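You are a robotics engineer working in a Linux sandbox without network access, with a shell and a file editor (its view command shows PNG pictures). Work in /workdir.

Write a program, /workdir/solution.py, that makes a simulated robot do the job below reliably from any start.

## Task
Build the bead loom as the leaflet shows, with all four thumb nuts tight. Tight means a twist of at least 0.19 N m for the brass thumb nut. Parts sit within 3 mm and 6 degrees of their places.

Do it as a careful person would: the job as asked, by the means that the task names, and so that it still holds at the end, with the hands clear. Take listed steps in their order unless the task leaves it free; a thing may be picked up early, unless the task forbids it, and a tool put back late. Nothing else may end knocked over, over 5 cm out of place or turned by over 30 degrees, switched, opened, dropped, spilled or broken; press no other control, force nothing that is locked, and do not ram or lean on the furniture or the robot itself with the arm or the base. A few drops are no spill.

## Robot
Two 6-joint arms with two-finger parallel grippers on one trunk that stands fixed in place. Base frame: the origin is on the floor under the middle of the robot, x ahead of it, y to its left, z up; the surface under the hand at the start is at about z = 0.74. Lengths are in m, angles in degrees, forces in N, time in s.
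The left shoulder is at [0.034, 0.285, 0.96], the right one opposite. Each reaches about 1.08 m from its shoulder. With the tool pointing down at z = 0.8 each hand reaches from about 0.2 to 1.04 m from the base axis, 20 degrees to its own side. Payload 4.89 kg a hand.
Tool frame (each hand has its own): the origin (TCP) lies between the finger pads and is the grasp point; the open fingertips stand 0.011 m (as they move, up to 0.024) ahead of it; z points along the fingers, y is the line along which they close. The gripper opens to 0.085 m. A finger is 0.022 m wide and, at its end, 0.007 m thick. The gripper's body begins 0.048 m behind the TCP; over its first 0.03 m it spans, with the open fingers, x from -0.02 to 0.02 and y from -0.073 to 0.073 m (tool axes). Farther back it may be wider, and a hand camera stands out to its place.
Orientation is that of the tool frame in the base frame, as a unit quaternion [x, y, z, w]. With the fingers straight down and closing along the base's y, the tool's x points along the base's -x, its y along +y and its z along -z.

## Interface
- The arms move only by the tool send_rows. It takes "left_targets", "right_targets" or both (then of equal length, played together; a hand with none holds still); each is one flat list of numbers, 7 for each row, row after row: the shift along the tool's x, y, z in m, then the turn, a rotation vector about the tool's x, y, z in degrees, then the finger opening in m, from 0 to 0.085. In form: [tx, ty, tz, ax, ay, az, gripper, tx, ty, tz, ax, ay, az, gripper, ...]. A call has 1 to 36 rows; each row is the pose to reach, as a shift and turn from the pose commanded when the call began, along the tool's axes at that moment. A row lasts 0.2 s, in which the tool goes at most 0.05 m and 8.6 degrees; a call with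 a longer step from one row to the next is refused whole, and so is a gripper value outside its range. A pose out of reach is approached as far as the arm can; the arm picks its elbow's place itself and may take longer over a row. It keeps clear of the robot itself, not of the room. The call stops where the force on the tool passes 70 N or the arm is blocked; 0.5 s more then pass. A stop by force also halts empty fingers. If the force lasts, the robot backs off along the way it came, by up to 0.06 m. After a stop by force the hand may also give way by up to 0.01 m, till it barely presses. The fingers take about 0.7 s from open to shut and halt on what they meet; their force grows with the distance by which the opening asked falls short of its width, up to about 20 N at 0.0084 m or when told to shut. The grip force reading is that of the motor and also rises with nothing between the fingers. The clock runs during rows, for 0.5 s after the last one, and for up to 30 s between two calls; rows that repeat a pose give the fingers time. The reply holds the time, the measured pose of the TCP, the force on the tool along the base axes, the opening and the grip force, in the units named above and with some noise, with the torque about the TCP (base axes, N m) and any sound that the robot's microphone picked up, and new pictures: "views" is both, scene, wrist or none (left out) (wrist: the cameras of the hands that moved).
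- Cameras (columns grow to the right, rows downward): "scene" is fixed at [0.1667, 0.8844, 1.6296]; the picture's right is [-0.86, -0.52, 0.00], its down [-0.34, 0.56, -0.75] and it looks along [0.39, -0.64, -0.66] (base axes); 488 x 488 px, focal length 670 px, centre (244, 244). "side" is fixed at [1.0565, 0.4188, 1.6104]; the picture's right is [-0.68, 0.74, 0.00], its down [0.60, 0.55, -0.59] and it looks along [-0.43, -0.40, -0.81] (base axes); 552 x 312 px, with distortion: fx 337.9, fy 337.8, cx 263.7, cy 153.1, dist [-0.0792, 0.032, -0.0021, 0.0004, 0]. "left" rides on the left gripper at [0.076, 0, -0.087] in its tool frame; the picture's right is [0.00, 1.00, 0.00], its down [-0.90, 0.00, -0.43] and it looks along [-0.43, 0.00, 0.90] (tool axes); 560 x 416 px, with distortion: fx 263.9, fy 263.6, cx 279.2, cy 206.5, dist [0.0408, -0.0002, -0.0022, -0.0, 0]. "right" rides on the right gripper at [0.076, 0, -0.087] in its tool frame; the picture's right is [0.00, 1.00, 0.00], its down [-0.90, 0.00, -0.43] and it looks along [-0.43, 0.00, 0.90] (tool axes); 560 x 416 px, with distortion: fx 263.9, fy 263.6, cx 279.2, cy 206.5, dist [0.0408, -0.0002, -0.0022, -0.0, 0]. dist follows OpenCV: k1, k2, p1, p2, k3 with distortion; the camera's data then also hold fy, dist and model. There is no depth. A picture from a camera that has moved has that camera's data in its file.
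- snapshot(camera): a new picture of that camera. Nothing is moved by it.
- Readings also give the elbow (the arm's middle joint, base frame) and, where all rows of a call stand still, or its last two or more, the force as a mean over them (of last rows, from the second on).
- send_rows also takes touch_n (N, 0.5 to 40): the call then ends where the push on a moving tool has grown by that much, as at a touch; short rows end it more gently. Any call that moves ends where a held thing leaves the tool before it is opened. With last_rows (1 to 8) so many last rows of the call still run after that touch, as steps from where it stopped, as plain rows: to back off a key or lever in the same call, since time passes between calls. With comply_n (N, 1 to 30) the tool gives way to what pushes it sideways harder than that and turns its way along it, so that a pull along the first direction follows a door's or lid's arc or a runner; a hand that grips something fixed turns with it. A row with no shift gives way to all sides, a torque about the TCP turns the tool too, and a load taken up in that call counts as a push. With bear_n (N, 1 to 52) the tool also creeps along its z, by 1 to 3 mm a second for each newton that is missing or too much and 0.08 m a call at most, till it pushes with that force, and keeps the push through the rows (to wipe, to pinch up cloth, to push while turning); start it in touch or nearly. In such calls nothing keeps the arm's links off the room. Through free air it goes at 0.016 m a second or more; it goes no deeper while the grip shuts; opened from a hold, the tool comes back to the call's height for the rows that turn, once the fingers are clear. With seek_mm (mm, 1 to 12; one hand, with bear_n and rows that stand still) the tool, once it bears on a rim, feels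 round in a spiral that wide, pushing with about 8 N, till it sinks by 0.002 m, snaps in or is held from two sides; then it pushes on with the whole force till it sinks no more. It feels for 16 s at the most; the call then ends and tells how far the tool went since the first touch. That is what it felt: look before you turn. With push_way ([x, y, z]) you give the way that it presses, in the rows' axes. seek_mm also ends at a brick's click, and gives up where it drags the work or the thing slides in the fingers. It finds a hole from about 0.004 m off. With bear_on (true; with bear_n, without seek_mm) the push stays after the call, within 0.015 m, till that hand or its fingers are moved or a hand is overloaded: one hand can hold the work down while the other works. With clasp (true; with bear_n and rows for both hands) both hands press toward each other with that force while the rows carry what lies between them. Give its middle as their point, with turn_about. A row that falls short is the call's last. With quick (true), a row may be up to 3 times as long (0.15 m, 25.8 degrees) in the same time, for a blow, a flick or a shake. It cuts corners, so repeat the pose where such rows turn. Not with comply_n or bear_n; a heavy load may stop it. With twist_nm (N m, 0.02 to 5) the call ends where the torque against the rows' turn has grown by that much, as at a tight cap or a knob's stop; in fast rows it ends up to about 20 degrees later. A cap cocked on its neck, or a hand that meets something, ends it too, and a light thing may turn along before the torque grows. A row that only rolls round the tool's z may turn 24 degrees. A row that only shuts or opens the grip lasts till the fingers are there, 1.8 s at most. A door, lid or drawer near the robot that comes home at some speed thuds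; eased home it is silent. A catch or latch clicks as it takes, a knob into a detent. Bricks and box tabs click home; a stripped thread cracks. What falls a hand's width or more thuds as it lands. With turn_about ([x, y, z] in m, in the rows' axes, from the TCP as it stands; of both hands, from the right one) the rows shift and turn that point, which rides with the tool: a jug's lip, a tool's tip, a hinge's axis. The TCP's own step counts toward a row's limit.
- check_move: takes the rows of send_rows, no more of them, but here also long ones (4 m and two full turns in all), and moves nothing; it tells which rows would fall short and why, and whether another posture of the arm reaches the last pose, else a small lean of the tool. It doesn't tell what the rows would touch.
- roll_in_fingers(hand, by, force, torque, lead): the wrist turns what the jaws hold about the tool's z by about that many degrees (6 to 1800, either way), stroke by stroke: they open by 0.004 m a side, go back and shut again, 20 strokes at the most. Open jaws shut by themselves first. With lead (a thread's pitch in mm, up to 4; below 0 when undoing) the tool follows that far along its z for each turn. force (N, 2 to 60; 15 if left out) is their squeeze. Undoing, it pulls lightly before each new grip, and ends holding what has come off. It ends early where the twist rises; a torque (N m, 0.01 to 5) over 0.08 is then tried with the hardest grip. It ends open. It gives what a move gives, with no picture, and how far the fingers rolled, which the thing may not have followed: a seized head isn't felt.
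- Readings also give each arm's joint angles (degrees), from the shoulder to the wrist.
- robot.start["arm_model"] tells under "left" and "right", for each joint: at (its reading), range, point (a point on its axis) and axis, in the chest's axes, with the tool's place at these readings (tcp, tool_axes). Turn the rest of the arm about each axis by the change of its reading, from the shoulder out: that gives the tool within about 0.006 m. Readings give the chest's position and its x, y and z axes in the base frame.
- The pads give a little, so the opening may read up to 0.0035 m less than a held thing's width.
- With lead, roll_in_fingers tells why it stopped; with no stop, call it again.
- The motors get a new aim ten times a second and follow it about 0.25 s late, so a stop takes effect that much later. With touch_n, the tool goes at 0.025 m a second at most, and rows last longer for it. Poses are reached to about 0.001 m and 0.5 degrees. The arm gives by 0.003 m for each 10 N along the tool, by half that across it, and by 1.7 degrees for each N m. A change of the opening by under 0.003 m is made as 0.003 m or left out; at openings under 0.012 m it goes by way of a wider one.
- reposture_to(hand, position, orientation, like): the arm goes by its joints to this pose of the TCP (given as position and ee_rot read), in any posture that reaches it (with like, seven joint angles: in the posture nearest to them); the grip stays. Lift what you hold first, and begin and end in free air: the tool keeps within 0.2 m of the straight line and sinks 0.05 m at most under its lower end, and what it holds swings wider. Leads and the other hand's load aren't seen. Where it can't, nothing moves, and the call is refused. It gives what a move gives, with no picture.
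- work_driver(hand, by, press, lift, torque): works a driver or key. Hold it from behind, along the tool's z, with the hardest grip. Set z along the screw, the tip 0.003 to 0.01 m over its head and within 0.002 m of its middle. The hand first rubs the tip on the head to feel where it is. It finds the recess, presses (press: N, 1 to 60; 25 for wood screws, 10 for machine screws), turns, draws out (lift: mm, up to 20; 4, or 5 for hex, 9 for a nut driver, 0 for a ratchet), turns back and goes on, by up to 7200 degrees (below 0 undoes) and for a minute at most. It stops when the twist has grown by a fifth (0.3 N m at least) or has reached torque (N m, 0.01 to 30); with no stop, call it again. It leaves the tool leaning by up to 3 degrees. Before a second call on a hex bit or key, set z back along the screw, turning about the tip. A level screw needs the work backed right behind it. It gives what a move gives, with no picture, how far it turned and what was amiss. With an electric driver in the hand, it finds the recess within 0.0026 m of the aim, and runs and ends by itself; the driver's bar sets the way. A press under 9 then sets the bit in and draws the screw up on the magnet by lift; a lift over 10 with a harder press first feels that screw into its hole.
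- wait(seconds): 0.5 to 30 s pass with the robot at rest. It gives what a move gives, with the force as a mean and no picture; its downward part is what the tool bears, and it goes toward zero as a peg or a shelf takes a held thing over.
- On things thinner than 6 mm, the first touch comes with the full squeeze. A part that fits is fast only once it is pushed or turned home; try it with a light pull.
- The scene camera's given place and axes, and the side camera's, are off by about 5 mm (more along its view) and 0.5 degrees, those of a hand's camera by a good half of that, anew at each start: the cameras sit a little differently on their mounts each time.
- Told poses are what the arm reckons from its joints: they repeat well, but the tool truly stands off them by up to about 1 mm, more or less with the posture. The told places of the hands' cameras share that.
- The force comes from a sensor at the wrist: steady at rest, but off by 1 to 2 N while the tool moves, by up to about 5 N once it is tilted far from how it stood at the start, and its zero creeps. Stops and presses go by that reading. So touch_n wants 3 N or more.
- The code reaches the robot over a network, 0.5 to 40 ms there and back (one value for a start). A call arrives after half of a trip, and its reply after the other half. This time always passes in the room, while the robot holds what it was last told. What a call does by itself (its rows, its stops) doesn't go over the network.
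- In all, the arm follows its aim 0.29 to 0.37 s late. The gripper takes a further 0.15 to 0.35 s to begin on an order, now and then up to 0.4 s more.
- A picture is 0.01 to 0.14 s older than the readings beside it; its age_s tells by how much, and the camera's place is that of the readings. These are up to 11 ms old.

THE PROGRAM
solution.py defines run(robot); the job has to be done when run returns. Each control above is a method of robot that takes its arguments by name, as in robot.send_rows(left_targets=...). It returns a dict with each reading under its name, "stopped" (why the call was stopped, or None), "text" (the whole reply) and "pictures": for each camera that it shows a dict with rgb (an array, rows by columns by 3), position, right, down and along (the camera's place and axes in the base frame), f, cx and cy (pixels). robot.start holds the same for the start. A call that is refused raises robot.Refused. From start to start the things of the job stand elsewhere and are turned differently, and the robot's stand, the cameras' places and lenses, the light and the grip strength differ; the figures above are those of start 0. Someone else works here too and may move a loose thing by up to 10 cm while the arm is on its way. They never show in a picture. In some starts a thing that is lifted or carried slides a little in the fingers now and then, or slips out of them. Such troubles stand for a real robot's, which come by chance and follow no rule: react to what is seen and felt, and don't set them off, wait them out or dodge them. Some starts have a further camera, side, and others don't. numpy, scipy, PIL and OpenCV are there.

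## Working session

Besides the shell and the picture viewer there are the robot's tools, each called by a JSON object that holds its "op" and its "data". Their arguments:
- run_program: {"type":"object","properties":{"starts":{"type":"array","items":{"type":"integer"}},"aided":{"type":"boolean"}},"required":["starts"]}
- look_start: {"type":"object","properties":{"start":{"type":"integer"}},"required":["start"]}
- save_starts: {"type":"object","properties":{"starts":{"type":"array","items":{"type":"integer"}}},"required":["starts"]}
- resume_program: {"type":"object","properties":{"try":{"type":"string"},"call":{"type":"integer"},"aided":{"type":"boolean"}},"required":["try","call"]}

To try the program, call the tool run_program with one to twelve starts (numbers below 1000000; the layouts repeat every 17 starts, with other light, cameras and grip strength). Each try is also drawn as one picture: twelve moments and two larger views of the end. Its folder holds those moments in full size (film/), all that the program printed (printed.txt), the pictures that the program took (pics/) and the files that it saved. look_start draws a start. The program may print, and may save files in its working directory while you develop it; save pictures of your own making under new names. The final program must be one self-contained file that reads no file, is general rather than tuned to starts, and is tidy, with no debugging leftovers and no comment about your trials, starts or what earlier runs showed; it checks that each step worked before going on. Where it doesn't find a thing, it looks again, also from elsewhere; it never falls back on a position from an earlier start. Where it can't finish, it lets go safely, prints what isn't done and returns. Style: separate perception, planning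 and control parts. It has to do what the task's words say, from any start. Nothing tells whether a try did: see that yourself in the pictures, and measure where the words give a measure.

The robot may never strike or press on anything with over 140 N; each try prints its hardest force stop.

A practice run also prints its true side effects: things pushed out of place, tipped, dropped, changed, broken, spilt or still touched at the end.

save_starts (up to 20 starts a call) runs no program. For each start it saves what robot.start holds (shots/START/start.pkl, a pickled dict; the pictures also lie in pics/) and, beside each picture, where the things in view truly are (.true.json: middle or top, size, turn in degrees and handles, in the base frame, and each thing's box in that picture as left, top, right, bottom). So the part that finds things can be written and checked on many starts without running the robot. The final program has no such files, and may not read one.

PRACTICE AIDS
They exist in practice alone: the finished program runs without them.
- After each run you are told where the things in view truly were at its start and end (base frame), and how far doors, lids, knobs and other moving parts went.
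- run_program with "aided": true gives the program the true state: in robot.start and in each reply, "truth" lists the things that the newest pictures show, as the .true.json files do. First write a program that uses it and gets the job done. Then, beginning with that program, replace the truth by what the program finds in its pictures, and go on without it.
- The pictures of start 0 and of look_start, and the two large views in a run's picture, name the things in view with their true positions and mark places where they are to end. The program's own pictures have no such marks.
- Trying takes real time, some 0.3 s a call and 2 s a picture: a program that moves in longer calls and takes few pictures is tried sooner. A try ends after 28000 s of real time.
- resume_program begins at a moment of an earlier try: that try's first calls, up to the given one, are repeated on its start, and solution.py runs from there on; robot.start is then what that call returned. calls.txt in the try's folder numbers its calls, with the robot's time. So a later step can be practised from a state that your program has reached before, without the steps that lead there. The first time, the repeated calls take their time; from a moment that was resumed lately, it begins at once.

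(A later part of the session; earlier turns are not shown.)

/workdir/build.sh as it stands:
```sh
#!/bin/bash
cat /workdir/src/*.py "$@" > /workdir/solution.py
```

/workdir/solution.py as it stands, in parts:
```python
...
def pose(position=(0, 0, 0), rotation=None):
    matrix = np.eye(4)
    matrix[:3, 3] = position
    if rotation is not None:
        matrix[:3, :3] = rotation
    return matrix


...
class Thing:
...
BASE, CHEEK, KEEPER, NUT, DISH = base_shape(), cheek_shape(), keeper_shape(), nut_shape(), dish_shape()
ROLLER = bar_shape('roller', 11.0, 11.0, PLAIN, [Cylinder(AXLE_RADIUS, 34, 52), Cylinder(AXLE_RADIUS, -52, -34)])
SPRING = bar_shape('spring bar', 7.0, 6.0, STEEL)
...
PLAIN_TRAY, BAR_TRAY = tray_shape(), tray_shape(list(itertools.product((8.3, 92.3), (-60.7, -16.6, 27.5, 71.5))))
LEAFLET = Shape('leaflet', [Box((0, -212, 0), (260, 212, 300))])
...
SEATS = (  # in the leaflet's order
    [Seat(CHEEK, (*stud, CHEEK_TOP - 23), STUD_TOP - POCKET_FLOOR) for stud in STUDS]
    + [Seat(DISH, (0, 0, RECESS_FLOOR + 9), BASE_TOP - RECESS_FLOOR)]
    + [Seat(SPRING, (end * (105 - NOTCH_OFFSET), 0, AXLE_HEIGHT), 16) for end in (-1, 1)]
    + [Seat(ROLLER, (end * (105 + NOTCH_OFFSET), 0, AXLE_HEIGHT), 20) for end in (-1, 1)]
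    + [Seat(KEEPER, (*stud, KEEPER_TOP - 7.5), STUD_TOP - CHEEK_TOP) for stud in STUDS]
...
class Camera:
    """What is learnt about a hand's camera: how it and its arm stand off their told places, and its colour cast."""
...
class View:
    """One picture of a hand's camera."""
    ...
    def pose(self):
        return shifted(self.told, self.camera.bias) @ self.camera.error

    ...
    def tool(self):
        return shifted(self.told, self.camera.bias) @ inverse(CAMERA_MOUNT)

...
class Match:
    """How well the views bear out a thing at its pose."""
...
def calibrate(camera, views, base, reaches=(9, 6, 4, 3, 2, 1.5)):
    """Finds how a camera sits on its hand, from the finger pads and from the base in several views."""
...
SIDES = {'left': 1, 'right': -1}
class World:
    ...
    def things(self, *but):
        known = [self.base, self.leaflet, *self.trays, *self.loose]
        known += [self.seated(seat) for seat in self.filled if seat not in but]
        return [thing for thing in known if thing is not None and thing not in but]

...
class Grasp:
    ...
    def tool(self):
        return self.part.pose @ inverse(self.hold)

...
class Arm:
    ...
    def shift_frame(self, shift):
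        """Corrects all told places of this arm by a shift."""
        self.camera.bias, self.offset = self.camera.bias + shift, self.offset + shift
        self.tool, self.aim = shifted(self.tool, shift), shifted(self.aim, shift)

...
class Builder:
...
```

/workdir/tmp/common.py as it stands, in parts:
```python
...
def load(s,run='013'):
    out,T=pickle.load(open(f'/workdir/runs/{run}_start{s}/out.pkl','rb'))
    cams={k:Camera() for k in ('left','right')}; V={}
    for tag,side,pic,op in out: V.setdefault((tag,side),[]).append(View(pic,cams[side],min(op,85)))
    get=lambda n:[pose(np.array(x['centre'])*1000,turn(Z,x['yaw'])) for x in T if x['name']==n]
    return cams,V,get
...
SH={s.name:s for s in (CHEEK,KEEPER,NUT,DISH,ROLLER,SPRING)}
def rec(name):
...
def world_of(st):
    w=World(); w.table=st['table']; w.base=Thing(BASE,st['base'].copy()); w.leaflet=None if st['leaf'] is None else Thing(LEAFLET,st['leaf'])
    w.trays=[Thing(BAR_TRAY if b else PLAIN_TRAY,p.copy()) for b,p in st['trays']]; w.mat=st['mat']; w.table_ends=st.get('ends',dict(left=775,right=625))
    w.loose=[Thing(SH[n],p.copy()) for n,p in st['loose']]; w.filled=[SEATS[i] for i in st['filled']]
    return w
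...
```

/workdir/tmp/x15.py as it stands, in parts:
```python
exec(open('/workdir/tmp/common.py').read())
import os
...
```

{"op": "resume_program", "data": {"try": "029_start17", "call": 170, "aided": false}}

```text
start 17: the program ran to its end; ended at 2366 s after 694 calls; force stops 0; side effects: none; picture: runs/031_start17/film.png
truly, at the start (base frame, m): loom base middle [0.734, -0.026, 0.783], turned -95.0 degrees; loom cheek middle [0.616, 0.213, 0.769], turned -77.0 degrees; axle keeper middle [0.595, 0.305, 0.753], turned -77.0 degrees; loom cheek middle [0.672, 0.226, 0.769], turned -77.0 degrees; axle keeper middle [0.651, 0.318, 0.753], turned -77.0 degrees; loom cheek middle [0.729, 0.239, 0.769], turned -77.0 degrees; axle keeper middle [0.708, 0.331, 0.753], turned -77.0 degrees; loom cheek middle [0.785, 0.252, 0.769], turned -77.0 degrees; axle keeper middle [0.764, 0.344, 0.753], turned -77.0 degrees; warp roller middle [0.756, -0.24, 0.762], turned -88.0 degrees; spring bar middle [0.591, -0.448, 0.747], turned -125.0 degrees; warp roller middle [0.758, -0.328, 0.762], turned -88.0 degrees; spring bar middle [0.713, -0.464, 0.747], turned 68.0 degrees; bead dish middle [0.642, -0.349, 0.755], turned 180.0 degrees; brass thumb nut middle [0.616, -0.251, 0.753], turned 92.0 degrees; brass thumb nut middle [0.617, -0.296, 0.753], turned 92.0 degrees
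truly, at the end (base frame, m): loom base middle [0.734, -0.026, 0.783], turned -95.0 degrees; loom cheek middle [0.764, -0.134, 0.782], turned -95.0 degrees; axle keeper middle [0.595, 0.305, 0.753], turned -77.0 degrees; loom cheek middle [0.685, -0.127, 0.782], turned -95.0 degrees; axle keeper middle [0.651, 0.318, 0.753], turned -77.0 degrees; loom cheek middle [0.783, 0.076, 0.782], turned -95.0 degrees; axle keeper middle [0.708, 0.331, 0.753], turned -77.0 degrees; loom cheek middle [0.703, 0.082, 0.782], turned -95.0 degrees; axle keeper middle [0.764, 0.344, 0.753], turned -77.0 degrees; warp roller middle [0.756, -0.24, 0.762], turned -88.0 degrees; spring bar middle [0.726, -0.112, 0.796], turned -95.0 degrees; warp roller middle [0.758, -0.328, 0.762], turned -88.0 degrees; spring bar middle [0.72, -0.194, 0.747], turned 86.0 degrees; bead dish middle [0.734, -0.025, 0.768], turned -95.0 degrees; brass thumb nut middle [0.616, -0.251, 0.753], turned 92.0 degrees; brass thumb nut middle [0.617, -0.296, 0.753], turned 92.0 degrees
Trying again: the left hand did not arrive.
Trying again: the base is not to be seen.
Trying again: the base is not to be seen.
Trying again: the left hand did not arrive.
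Trying again: the base is not to be seen.
Trying again: the base is not to be seen.
Trying again: the left hand did not arrive.
Trying again: the base is not to be seen.
Trying again: the base is not to be seen.
Trying again: the left hand did not arrive.
Trying again: the base is not to be seen.
Trying again: the base is not to be seen.
Trying again: the base is not to be seen.
Trying again: the base is not to be seen.
Not done: 4 x cheek, 1 x dish, 2 x spring bar, 2 x roller, 4 x keeper, 4 x nut.
```

View /workdir/runs/031_start17/film.png

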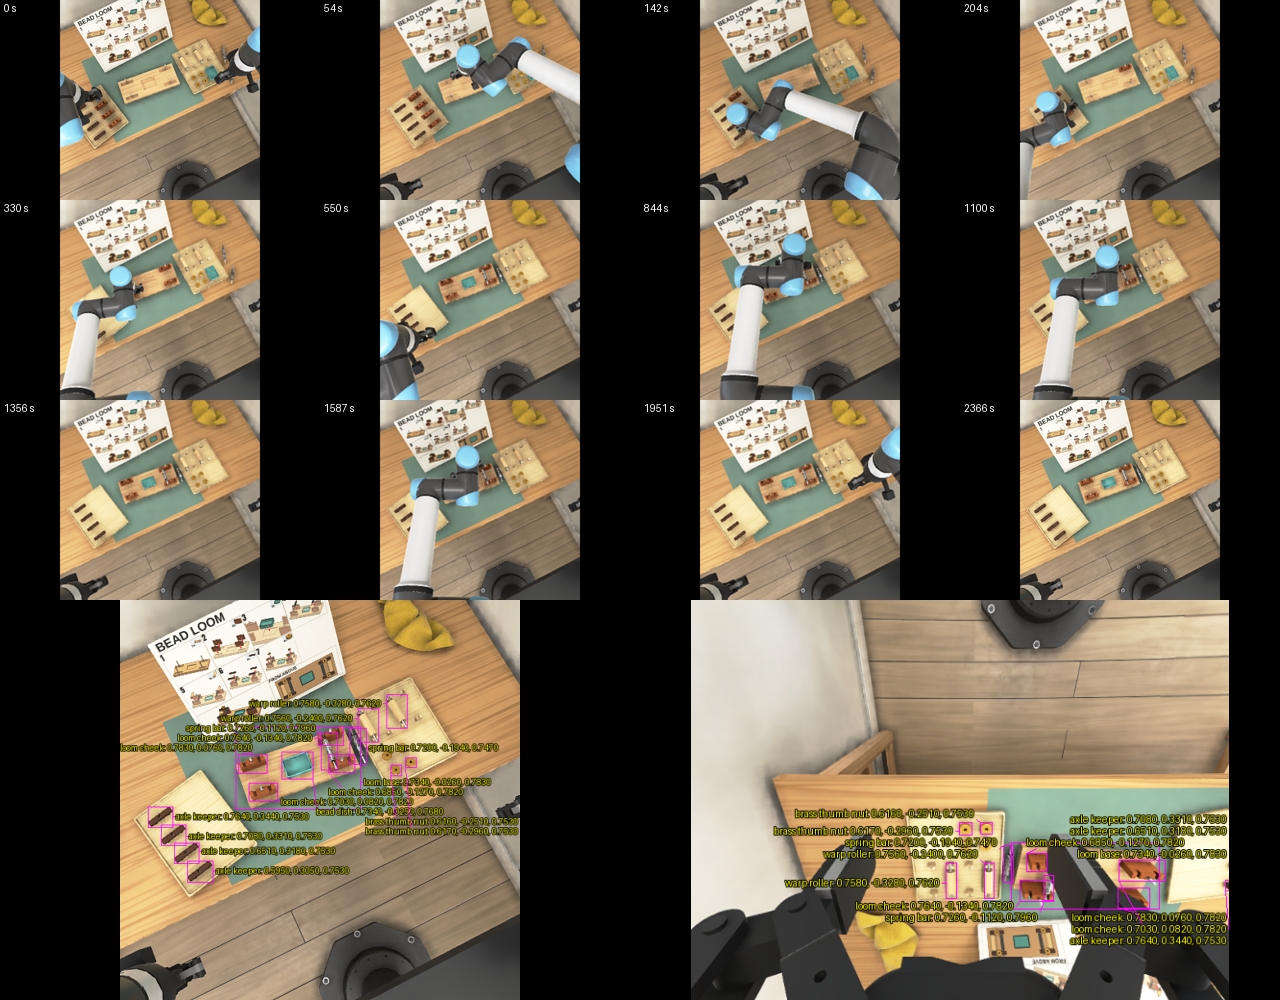

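```bash
cd /workdir; ls runs/031_start17; sed -n 168,215p runs/031_start17/calls.txt | tr '\n' ';'; ls runs/031_start17/pics | head -40 | tr '\n' ' '; cat src/50_arm.py; cat src/40_reach.py; sed -n 80,140p dev/log.py
```

```text
calls.txt
film
film.png
pics
printed.txt
solution.py
168 538.4 s send_rows;169 542.0 s send_rows;170 545.6 s send_rows;171 548.6 s send_rows;172 550.5 s send_rows;173 552.5 s send_rows;174 555.1 s send_rows;175 556.9 s send_rows;176 558.9 s send_rows;177 564.1 s send_rows;178 567.5 s send_rows;179 572.2 s send_rows;180 573.0 s send_rows;181 575.0 s send_rows;182 577.8 s send_rows;183 579.8 s send_rows;184 581.6 s send_rows;185 585.0 s send_rows;186 589.6 s send_rows;187 590.5 s send_rows;188 592.5 s send_rows;189 595.3 s send_rows;190 597.4 s send_rows;191 599.4 s send_rows;192 602.2 s send_rows;193 606.8 s send_rows;194 607.6 s send_rows;195 609.6 s send_rows;196 612.4 s send_rows;197 614.4 s send_rows;198 616.2 s send_rows;199 619.2 s send_rows;200 622.0 s send_rows;201 624.2 s send_rows;202 626.8 s send_rows;203 629.6 s send_rows;204 636.2 s send_rows;205 639.6 s send_rows;206 644.2 s send_rows;207 645.0 s send_rows;208 647.0 s send_rows;209 649.8 s send_rows;210 651.8 s send_rows;211 653.8 s send_rows;212 657.0 s send_rows;213 661.6 s send_rows;214 662.5 s send_rows;215 664.7 s send_rows;208_right.json 208_right.png 210_left.json 210_left.png 212_left.json 212_left.png 214_right.json 214_right.png 215_right.json 215_right.png 217_left.json 217_left.png 218_left.json 218_left.png 221_left.json 221_left.png 225_left.json 225_left.png 226_left.json 226_left.png 229_left.json 229_left.png 232_left.json 232_left.png 233_left.json 233_left.png 236_left.json 236_left.png 240_left.json 240_left.png 241_left.json 241_left.png 243_right.json 243_right.png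 244_right.json 244_right.png 246_left.json 246_left.png 247_left.json 247_left.png 

# ============================================================================ control: one arm

ROWS_PER_CALL = 36
AIM_GRAIN = looseness(0.35, 0.16)


class Setback(Exception):
    """A step did not work. `spot` is where to look afterwards."""

    def __init__(self, reason, spot=None):
        super().__init__(reason)
        self.spot = spot


class Arm:
    """Moves one hand by poses in the base frame and keeps its latest readings.

    Rows count from the commanded pose, which is not told and which the arm only follows in steps of
    a millimetre and half a degree. So `aim` estimates it, from what was asked and what was reached.
    """

    def __init__(self, robot, side):
        self.robot, self.side, self.camera = robot, side, Camera()
        self.offset = np.zeros(3)
        self.asked_opening = FULLY_OPEN
        self.grasp = self.load = self.load_as_seen = None
        self.take_in(robot.start)

    @property
    def slipped(self):
        return self.load is not None and abs(self.opening - self.grasp.width) > 4

    def shift_frame(self, shift):
        """Corrects all told places of this arm by a shift."""
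        self.camera.bias, self.offset = self.camera.bias + shift, self.offset + shift
        self.tool, self.aim = shifted(self.tool, shift), shifted(self.aim, shift)

    def take_in(self, reply, asked=None):
        told = pose(1000 * np.array(reply[self.side + '_position']),
                    Rotation.from_quat(reply[self.side + '_ee_rot']).as_matrix())
        self.time, self.opening = reply['time_s'], 1000 * reply[self.side + '_grip_width']
        self.weight, self.twist = -reply[self.side + '_wrist_force'][2], reply[self.side + '_ft_torque'][2]
        self.stopped = reply['stopped']
        picture = (reply.get('pictures') or {}).get(self.side)
        self.view = None if picture is None else View(picture, self.camera, min(self.opening, FULLY_OPEN))
        if self.view:
            self.offset = self.view.tool[:3, 3] - told[:3, 3]
        self.tool = self.view.tool if self.view else shifted(told, self.offset)
        self.follow_aim(None if self.stopped else asked)

    def follow_aim(self, asked):
        if asked is not None:
            miss = pose_twist(inverse(asked) @ self.tool)
            doubt = self.doubt + (0.3 * AIM_GRAIN) ** 2
            doubt[:3] += doubt[3] * gap_between(self.aim, asked)[0] ** 2
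            if (miss ** 2 < 12 * (doubt + AIM_GRAIN ** 2)).all():
                gain = doubt / (doubt + AIM_GRAIN ** 2)
                self.aim, self.doubt = asked @ twist_pose(gain * miss), (1 - gain) * doubt
                return
        self.aim, self.doubt = self.tool, AIM_GRAIN ** 2

    def send(self, poses, opening=None, look=False, **options):
        if opening is not None:
            self.asked_opening = float(np.clip(opening, 0, FULLY_OPEN))
        rows = []
        for twist in (pose_twist(inverse(self.aim) @ goal) for goal in poses):
            rows += [*(twist[:3] / 1000).tolist(), *np.degrees(twist[3:]).tolist(), self.asked_opening / 1000]
        if look:
            options['views'] = 'wrist'
        self.take_in(self.robot.send_rows(**{self.side + '_targets': rows}, **options), poses[-1])

    def move(self, *goals, step=ROW_SHIFT, turn_step=ROW_TURN, rest=0, look=False, **options):
        """Goes through the goals on straight lines. Returns False where something stopped it."""
        poses = [tool for start, end in zip((self.aim, *goals), goals) for tool in path(start, end, step, turn_step)]
        poses += [goals[-1]] * rest
        while poses:
            count = sum(1 for _ in itertools.takewhile(lambda tool: abs(yaw_of(tool) - yaw_of(self.aim)) < 170,
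                                                       poses[:ROWS_PER_CALL]))
            self.send(poses[:count], look=look and count == len(poses), **options)
            if self.slipped:
                raise Setback(f'the {self.load.shape.name} slipped', self.tool[:3, 3])
            poses = [] if self.stopped else poses[count:]
        return not self.stopped

    def roll(self, degrees, rate, lead=0.0, rest=0, **options):
        """Turns the hand about its own z by so much a row, and advances it by a lead for each whole turn."""
        for part in [degrees / 2] * 2 if abs(degrees) > 170 else [degrees]:
            angles = np.linspace(0, part, 1 + max(1, math.ceil(abs(part) / rate)))[1:]
            poses = [self.aim @ pose(lead * angle / 360 * Z, turn(Z, angle)) for angle in angles]
            self.send(poses + poses[-1:] * rest, **options)
            if self.stopped:
                return False
        return True

    def grip(self, opening, look=False):
        self.send([self.aim] * 3, opening, look=look)


# ============================================================================ planning: what the arms reach

ROW_SHIFT, ROW_TURN = 45.0, 8.0
LONGEST_STRETCH, WRIST_RANGE, FARTHEST_INWARD, LOWEST_WRIST = 795.0, 160.0, 52.0, 860.0
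FOREARM_ROOM, HAND_ROOM = 65.0, 110.0


def facing(yaw, lean=0.0):
    """Fingers down, leaning away from the camera; at yaw 0 the camera is on the robot's side."""
    return turn(Z, yaw) @ turn(Y, -lean) @ np.diag([-1.0, 1.0, -1.0])


def yaw_of(tool):
    return heading(-(align(tool[:3, 2], -Z) @ tool[:3, 0]))


def lean_of(tool):
    return angle_between(tool[:3, 2], -Z)


def path(start, end, step=ROW_SHIFT, turn_step=ROW_TURN):
    """Poses along a straight line. The wrist turns by way of yaw 0, as it cannot go right round."""
    yaws = yaw_of(start), yaw_of(end)
    leans = [tool[:3, :3] @ facing(yaw).T for tool, yaw in zip((start, end), yaws)]
    leans = [Rotation.from_matrix(lean).as_rotvec() for lean in leans]
    degrees = math.hypot(yaws[1] - yaws[0], math.degrees(np.linalg.norm(leans[1] - leans[0])))
    count = math.ceil(max(gap_between(start, end)[0] / step, degrees / turn_step, 1))
    return [pose(start[:3, 3] + share * (end[:3, 3] - start[:3, 3]),
                 Rotation.from_rotvec(leans[0] + share * (leans[1] - leans[0])).as_matrix()
                 @ facing(yaws[0] + share * (yaws[1] - yaws[0]))) for share in np.arange(1, count + 1) / count]


def shoulder(side):
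    return np.array([60.0, 420.0 * SIDES[side], 960.0])


def posture(side, tool):
    """Where the forearm ends, and the heading of the plane in which the arm moves."""
    wrist = tool[:3, 3] - 242 * tool[:3, 2] - shoulder(side)
    aside = math.degrees(math.asin(min(1.0, 134 / max(math.hypot(*wrist[:2]), 1.0))))
    plane = heading(wrist) + SIDES[side] * aside
    across = turn(Z, plane) @ Y
    return shoulder(side) + wrist - (wrist @ across) * across - 100 * unit(np.cross(tool[:3, 2], across)), plane


def spare_reach(side, tool):
    return LONGEST_STRETCH - np.linalg.norm(posture(side, tool)[0] - shoulder(side))


def spare_room(world, side, tool):
    """How much farther out to its side the arm may go: a wall may stand at the table's end."""
    outermost = max(SIDES[side] * posture(side, tool)[0][1] + FOREARM_ROOM, SIDES[side] * tool[1, 3] + HAND_ROOM)
    return world.table_ends[side] - outermost


def reachable(world, side, tool):
    joint, plane = posture(side, tool)
    return (spare_reach(side, tool) > 0 and abs(yaw_of(tool) - plane) < WRIST_RANGE and abs(yaw_of(tool)) < 170
            and -SIDES[side] * plane < FARTHEST_INWARD and joint[2] > LOWEST_WRIST
            and spare_room(world, side, tool) > 0)


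def nearer_side(spot):
    return min(SIDES, key=lambda side: np.linalg.norm(spot - shoulder(side)))


def parking(side):
    return pose((400, 310 * SIDES[side], 1130), facing(0))


def pulled_in(world, side, tool):
    """The pose, moved away from the table's end and toward the shoulder as far as it takes to reach it."""
    while spare_room(world, side, tool) < 5:
        tool = shifted(tool, -5 * SIDES[side] * Y)
    while spare_reach(side, tool) < 10:
        tool = shifted(tool, 10 * unit((shoulder(side) - tool[:3, 3]) * (1, 1, 0)))
    return tool


def viewpoint(spot, distance, yaw, lean=0.0):
    """The hand's pose that puts a spot in the middle of what its camera sees beside the fingers."""
    rotation = facing(yaw, lean)
    return pose(spot - rotation @ (distance * turn(Y, -12) @ Z + CAMERA_MOUNT[:3, 3]), rotation)
def _(old, self, arm, seat, height):
    _S['v'] = 1; n = _S['n']
    try: t = old(self, arm, seat, height)
    finally: _S['v'] = 0
    L(f' twist {t:.3f} in {_S["n"] - n} calls, grip', _S['g']); _S['g'] = 0; return t
@_wrap(World, 'is_home')
def _(old, self, seat, views):
    r = old(self, seat, views); _keep('seated', views, seat=SEATS.index(seat), state=_state(self))
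    part = self.seated(seat); share = fit(part, views, self.things(seat), looseness((1, 1, 3), 2), (5, 3, 2, 1.5)).share
    L(' SEATED', SEATS.index(seat), r, f'{share:.2f}', np.array(self.misplacement(seat, part)), _err(self.seated(seat))); return r
@_wrap(World, 'doubtful_seats')
def _(old, self, views):
    r = old(self, views)
    if r: L(' DOUBT', [SEATS.index(s) for s in r])
    return r
_init = Setback.__init__
def _sb(self, reason, spot=None): _init(self, reason, spot); L('SETBACK', reason, spot)
Setback.__init__ = _sb
def run(robot):
    b = _S['b'] = Builder(robot); t = time.time()
    try: _setup(b) if '_setup' in globals() else None; b.build(); b.withdraw()
    except Exception: L(traceback.format_exc()); raise
    finally:
        L('END', len(b.world.filled), f'real {time.time() - t:.0f}s cpu {time.process_time():.0f}s mem {resource.getrusage(0).ru_maxrss // 1000}MB')
```

```bash
cd /workdir; cat > tmp/x16.py <<'E'
exec(open('/workdir/tmp/common.py').read())
st=pickle.load(open('tmp/st_029_start17.pkl','rb')); w=world_of(st)
def views(names,ops,run='031_start17'):
    cam=Camera(); V=[]
    for f,o in zip(names,ops):
        p=json.load(open(f'runs/{run}/pics/{f}.json')); p['rgb']=cv2.imread(f'runs/{run}/pics/{f}.png')[:,:,::-1].copy(); V.append(View(p,cam,o))
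    return cam,V
for names in (('217_left','218_left','221_left'),('225_left','226_left','229_left'),('232_left','233_left','236_left')):
    cam,V=views(names,(85.,85.,35.))
    print(names,[np.round(v.tool[:3,3]) for v in V])
    seen=Thing(BASE,w.base.pose.copy()); m=calibrate(cam,V,seen)
    print('   bare-base share %.2f'%m.share,' with the seated parts known %.2f'%Match(seen,V,w.things(w.base)).share)
cams={}
for tag,n,V,T,k in rec('029_start17'):
    if n>173: break
    for v in V: cams[v.side]=(v.camera.error,v.camera.bias,v.camera.cast)
import base64
open('dev/preload.py','w').write('''
import base64
_ST,_CAMS=pickle.loads(base64.b64decode(%r))
def _setup(b):
    w,st=b.world,_ST; SH={s.name:s for s in (CHEEK,KEEPER,NUT,DISH,ROLLER,SPRING)}
    w.table=st['table']; w.base=Thing(BASE,st['base']); w.leaflet=Thing(LEAFLET,st['leaf']); w.mat=st['mat']; w.table_ends=st['ends']
    w.trays=[Thing(BAR_TRAY if k else PLAIN_TRAY,p) for k,p in st['trays']]; w.loose=[Thing(SH[n],p) for n,p in st['loose']]; w.filled=[SEATS[i] for i in st['filled']]
    for side,(err,bias,cast) in _CAMS.items():
        a=b.arms[side]; a.camera.error,a.camera.cast=err,cast; a.shift_frame(bias)
    b.calibrated,b.surveyed=set(SIDES),True
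    adv,build,n=Builder.advance,b.build,[0]
    def advance(self,seat):
        n[0]+=1
        if SEATS.index(seat)>=7 or n[0]>5: raise SystemExit
        adv(self,seat)
    Builder.advance=advance
    def safe():
        try: build()
        except SystemExit: pass
    b.build=safe
'''%base64.b64encode(pickle.dumps((st,cams))))
print(st['filled'],list(cams))
E
timeout 200 python3 tmp/x16.py && ./build.sh dev/log.py dev/preload.py && python3 -m py_compile solution.py
```

```text
('217_left', '218_left', '221_left') [array([734., -30., 900.]), array([734., -19., 900.]), array([738., -23., 899.])]
   bare-base share 0.62  with the seated parts known 0.87
('225_left', '226_left', '229_left') [array([494., 426., 899.]), array([495., 438., 899.]), array([498., 433., 899.])]
   bare-base share 0.57  with the seated parts known 0.86
('232_left', '233_left', '236_left') [array([569., 431., 900.]), array([570., 441., 900.]), array([574., 436., 900.])]
   bare-base share 0.61  with the seated parts known 0.87
[0, 1, 2, 3, 4, 5] ['right', 'left']
```

{"op": "resume_program", "data": {"try": "029_start17", "call": 170, "aided": true}}

```text
start 17: the program ran to its end; ended at 751 s after 41 calls; force stops 0; side effects: none; picture: runs/032_start17/film.png
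truly, at the start (base frame, m): loom base middle [0.734, -0.026, 0.783], turned -95.0 degrees; loom cheek middle [0.616, 0.213, 0.769], turned -77.0 degrees; axle keeper middle [0.595, 0.305, 0.753], turned -77.0 degrees; loom cheek middle [0.672, 0.226, 0.769], turned -77.0 degrees; axle keeper middle [0.651, 0.318, 0.753], turned -77.0 degrees; loom cheek middle [0.729, 0.239, 0.769], turned -77.0 degrees; axle keeper middle [0.708, 0.331, 0.753], turned -77.0 degrees; loom cheek middle [0.785, 0.252, 0.769], turned -77.0 degrees; axle keeper middle [0.764, 0.344, 0.753], turned -77.0 degrees; warp roller middle [0.756, -0.24, 0.762], turned -88.0 degrees; spring bar middle [0.591, -0.448, 0.747], turned -125.0 degrees; warp roller middle [0.758, -0.328, 0.762], turned -88.0 degrees; spring bar middle [0.713, -0.464, 0.747], turned 68.0 degrees; bead dish middle [0.642, -0.349, 0.755], turned 180.0 degrees; brass thumb nut middle [0.616, -0.251, 0.753], turned 92.0 degrees; brass thumb nut middle [0.617, -0.296, 0.753], turned 92.0 degrees
truly, at the end (base frame, m): loom base middle [0.734, -0.026, 0.783], turned -95.0 degrees; loom cheek middle [0.764, -0.134, 0.782], turned -95.0 degrees; axle keeper middle [0.595, 0.305, 0.753], turned -77.0 degrees; loom cheek middle [0.685, -0.127, 0.782], turned -95.0 degrees; axle keeper middle [0.651, 0.318, 0.753], turned -77.0 degrees; loom cheek middle [0.783, 0.076, 0.782], turned -95.0 degrees; axle keeper middle [0.708, 0.331, 0.753], turned -77.0 degrees; loom cheek middle [0.703, 0.082, 0.782], turned -95.0 degrees; axle keeper middle [0.764, 0.344, 0.753], turned -77.0 degrees; warp roller middle [0.756, -0.24, 0.762], turned -88.0 degrees; spring bar middle [0.726, -0.112, 0.796], turned -95.0 degrees; warp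 roller middle [0.758, -0.328, 0.762], turned -88.0 degrees; spring bar middle [0.742, 0.06, 0.796], turned 85.0 degrees; bead dish middle [0.734, -0.025, 0.768], turned -95.0 degrees; brass thumb nut middle [0.616, -0.251, 0.753], turned 92.0 degrees; brass thumb nut middle [0.617, -0.296, 0.753], turned 92.0 degrees
Trying again: there is no spring bar to take where one was seen.
```

```bash
cd /workdir; ./build.sh; cmp solution.py runs/030_start44/solution.py && cmp solution.py old/solution_030.py && echo "final program restored (identical to the one tried on 44-53)"; grep -v "^\[.*\]    \." runs/032_start17/log.txt | cut -c1-180
```

```text
final program restored (identical to the one tried on 44-53)
[  562 #3]  inspect [ 721.4 -194.1] 120 missing [] 12s
[  562 #3] PLAN 6 ROLL right cost 30.3 start [48.  -2.1 28.3] way [-139.6   10.6    0. ] at [ 721.2 -194.   746.5] truth-est [-1.2  0.   0.5] yaw 86.0 tilt 52
[  628 #16]  inspect [ 721.2 -194. ] 120 missing ['spring bar'] 22s
[  628 #16] SETBACK there is no spring bar to take where one was seen [ 721.2 -194.   746.5]
[  658 #19]  inspect [ 721.2 -194. ] 210 missing [] 33s
[  697 #22]  inspect [ 584.7 -182.8] 120 missing [] 5s
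[  697 #22] PLAN 6 spring bar right seat cost 1.9 lean 0 w 14 open 22 yaw -5 tilt 0->0 endlean 0 at [ 583.9 -182.9  746.6] truth-est [-0.9 -0.1  0.4] yaw 85.0 tilt 56
[  711 #25]  hover True [0.2 0.1 0. ] 0.55
[  716 #27]  held  [-3.  -0.   4.4] pitch -3.6 0.25->0.34 w 13.6 truth-est [-1.1 -0.3  0.4] yaw 85.0 tilt 55
[  723 #30]  held  [ 1.3  0.2 -2.9] pitch 2.4 0.42->0.46 w 13.6 truth-est [-3.8 -0.3  5.1] yaw 85.0 tilt 55
[  728 #32]  inserted -0.1 in 4 calls
[  746 #39]  SEATED 6 True 0.65 [1.3 2.4 0.5] truth-est [-0.1 -0.2  0.4] yaw 85.0 tilt 45
[  751 #41] END 7 real 242s cpu 93s mem 213MB
```

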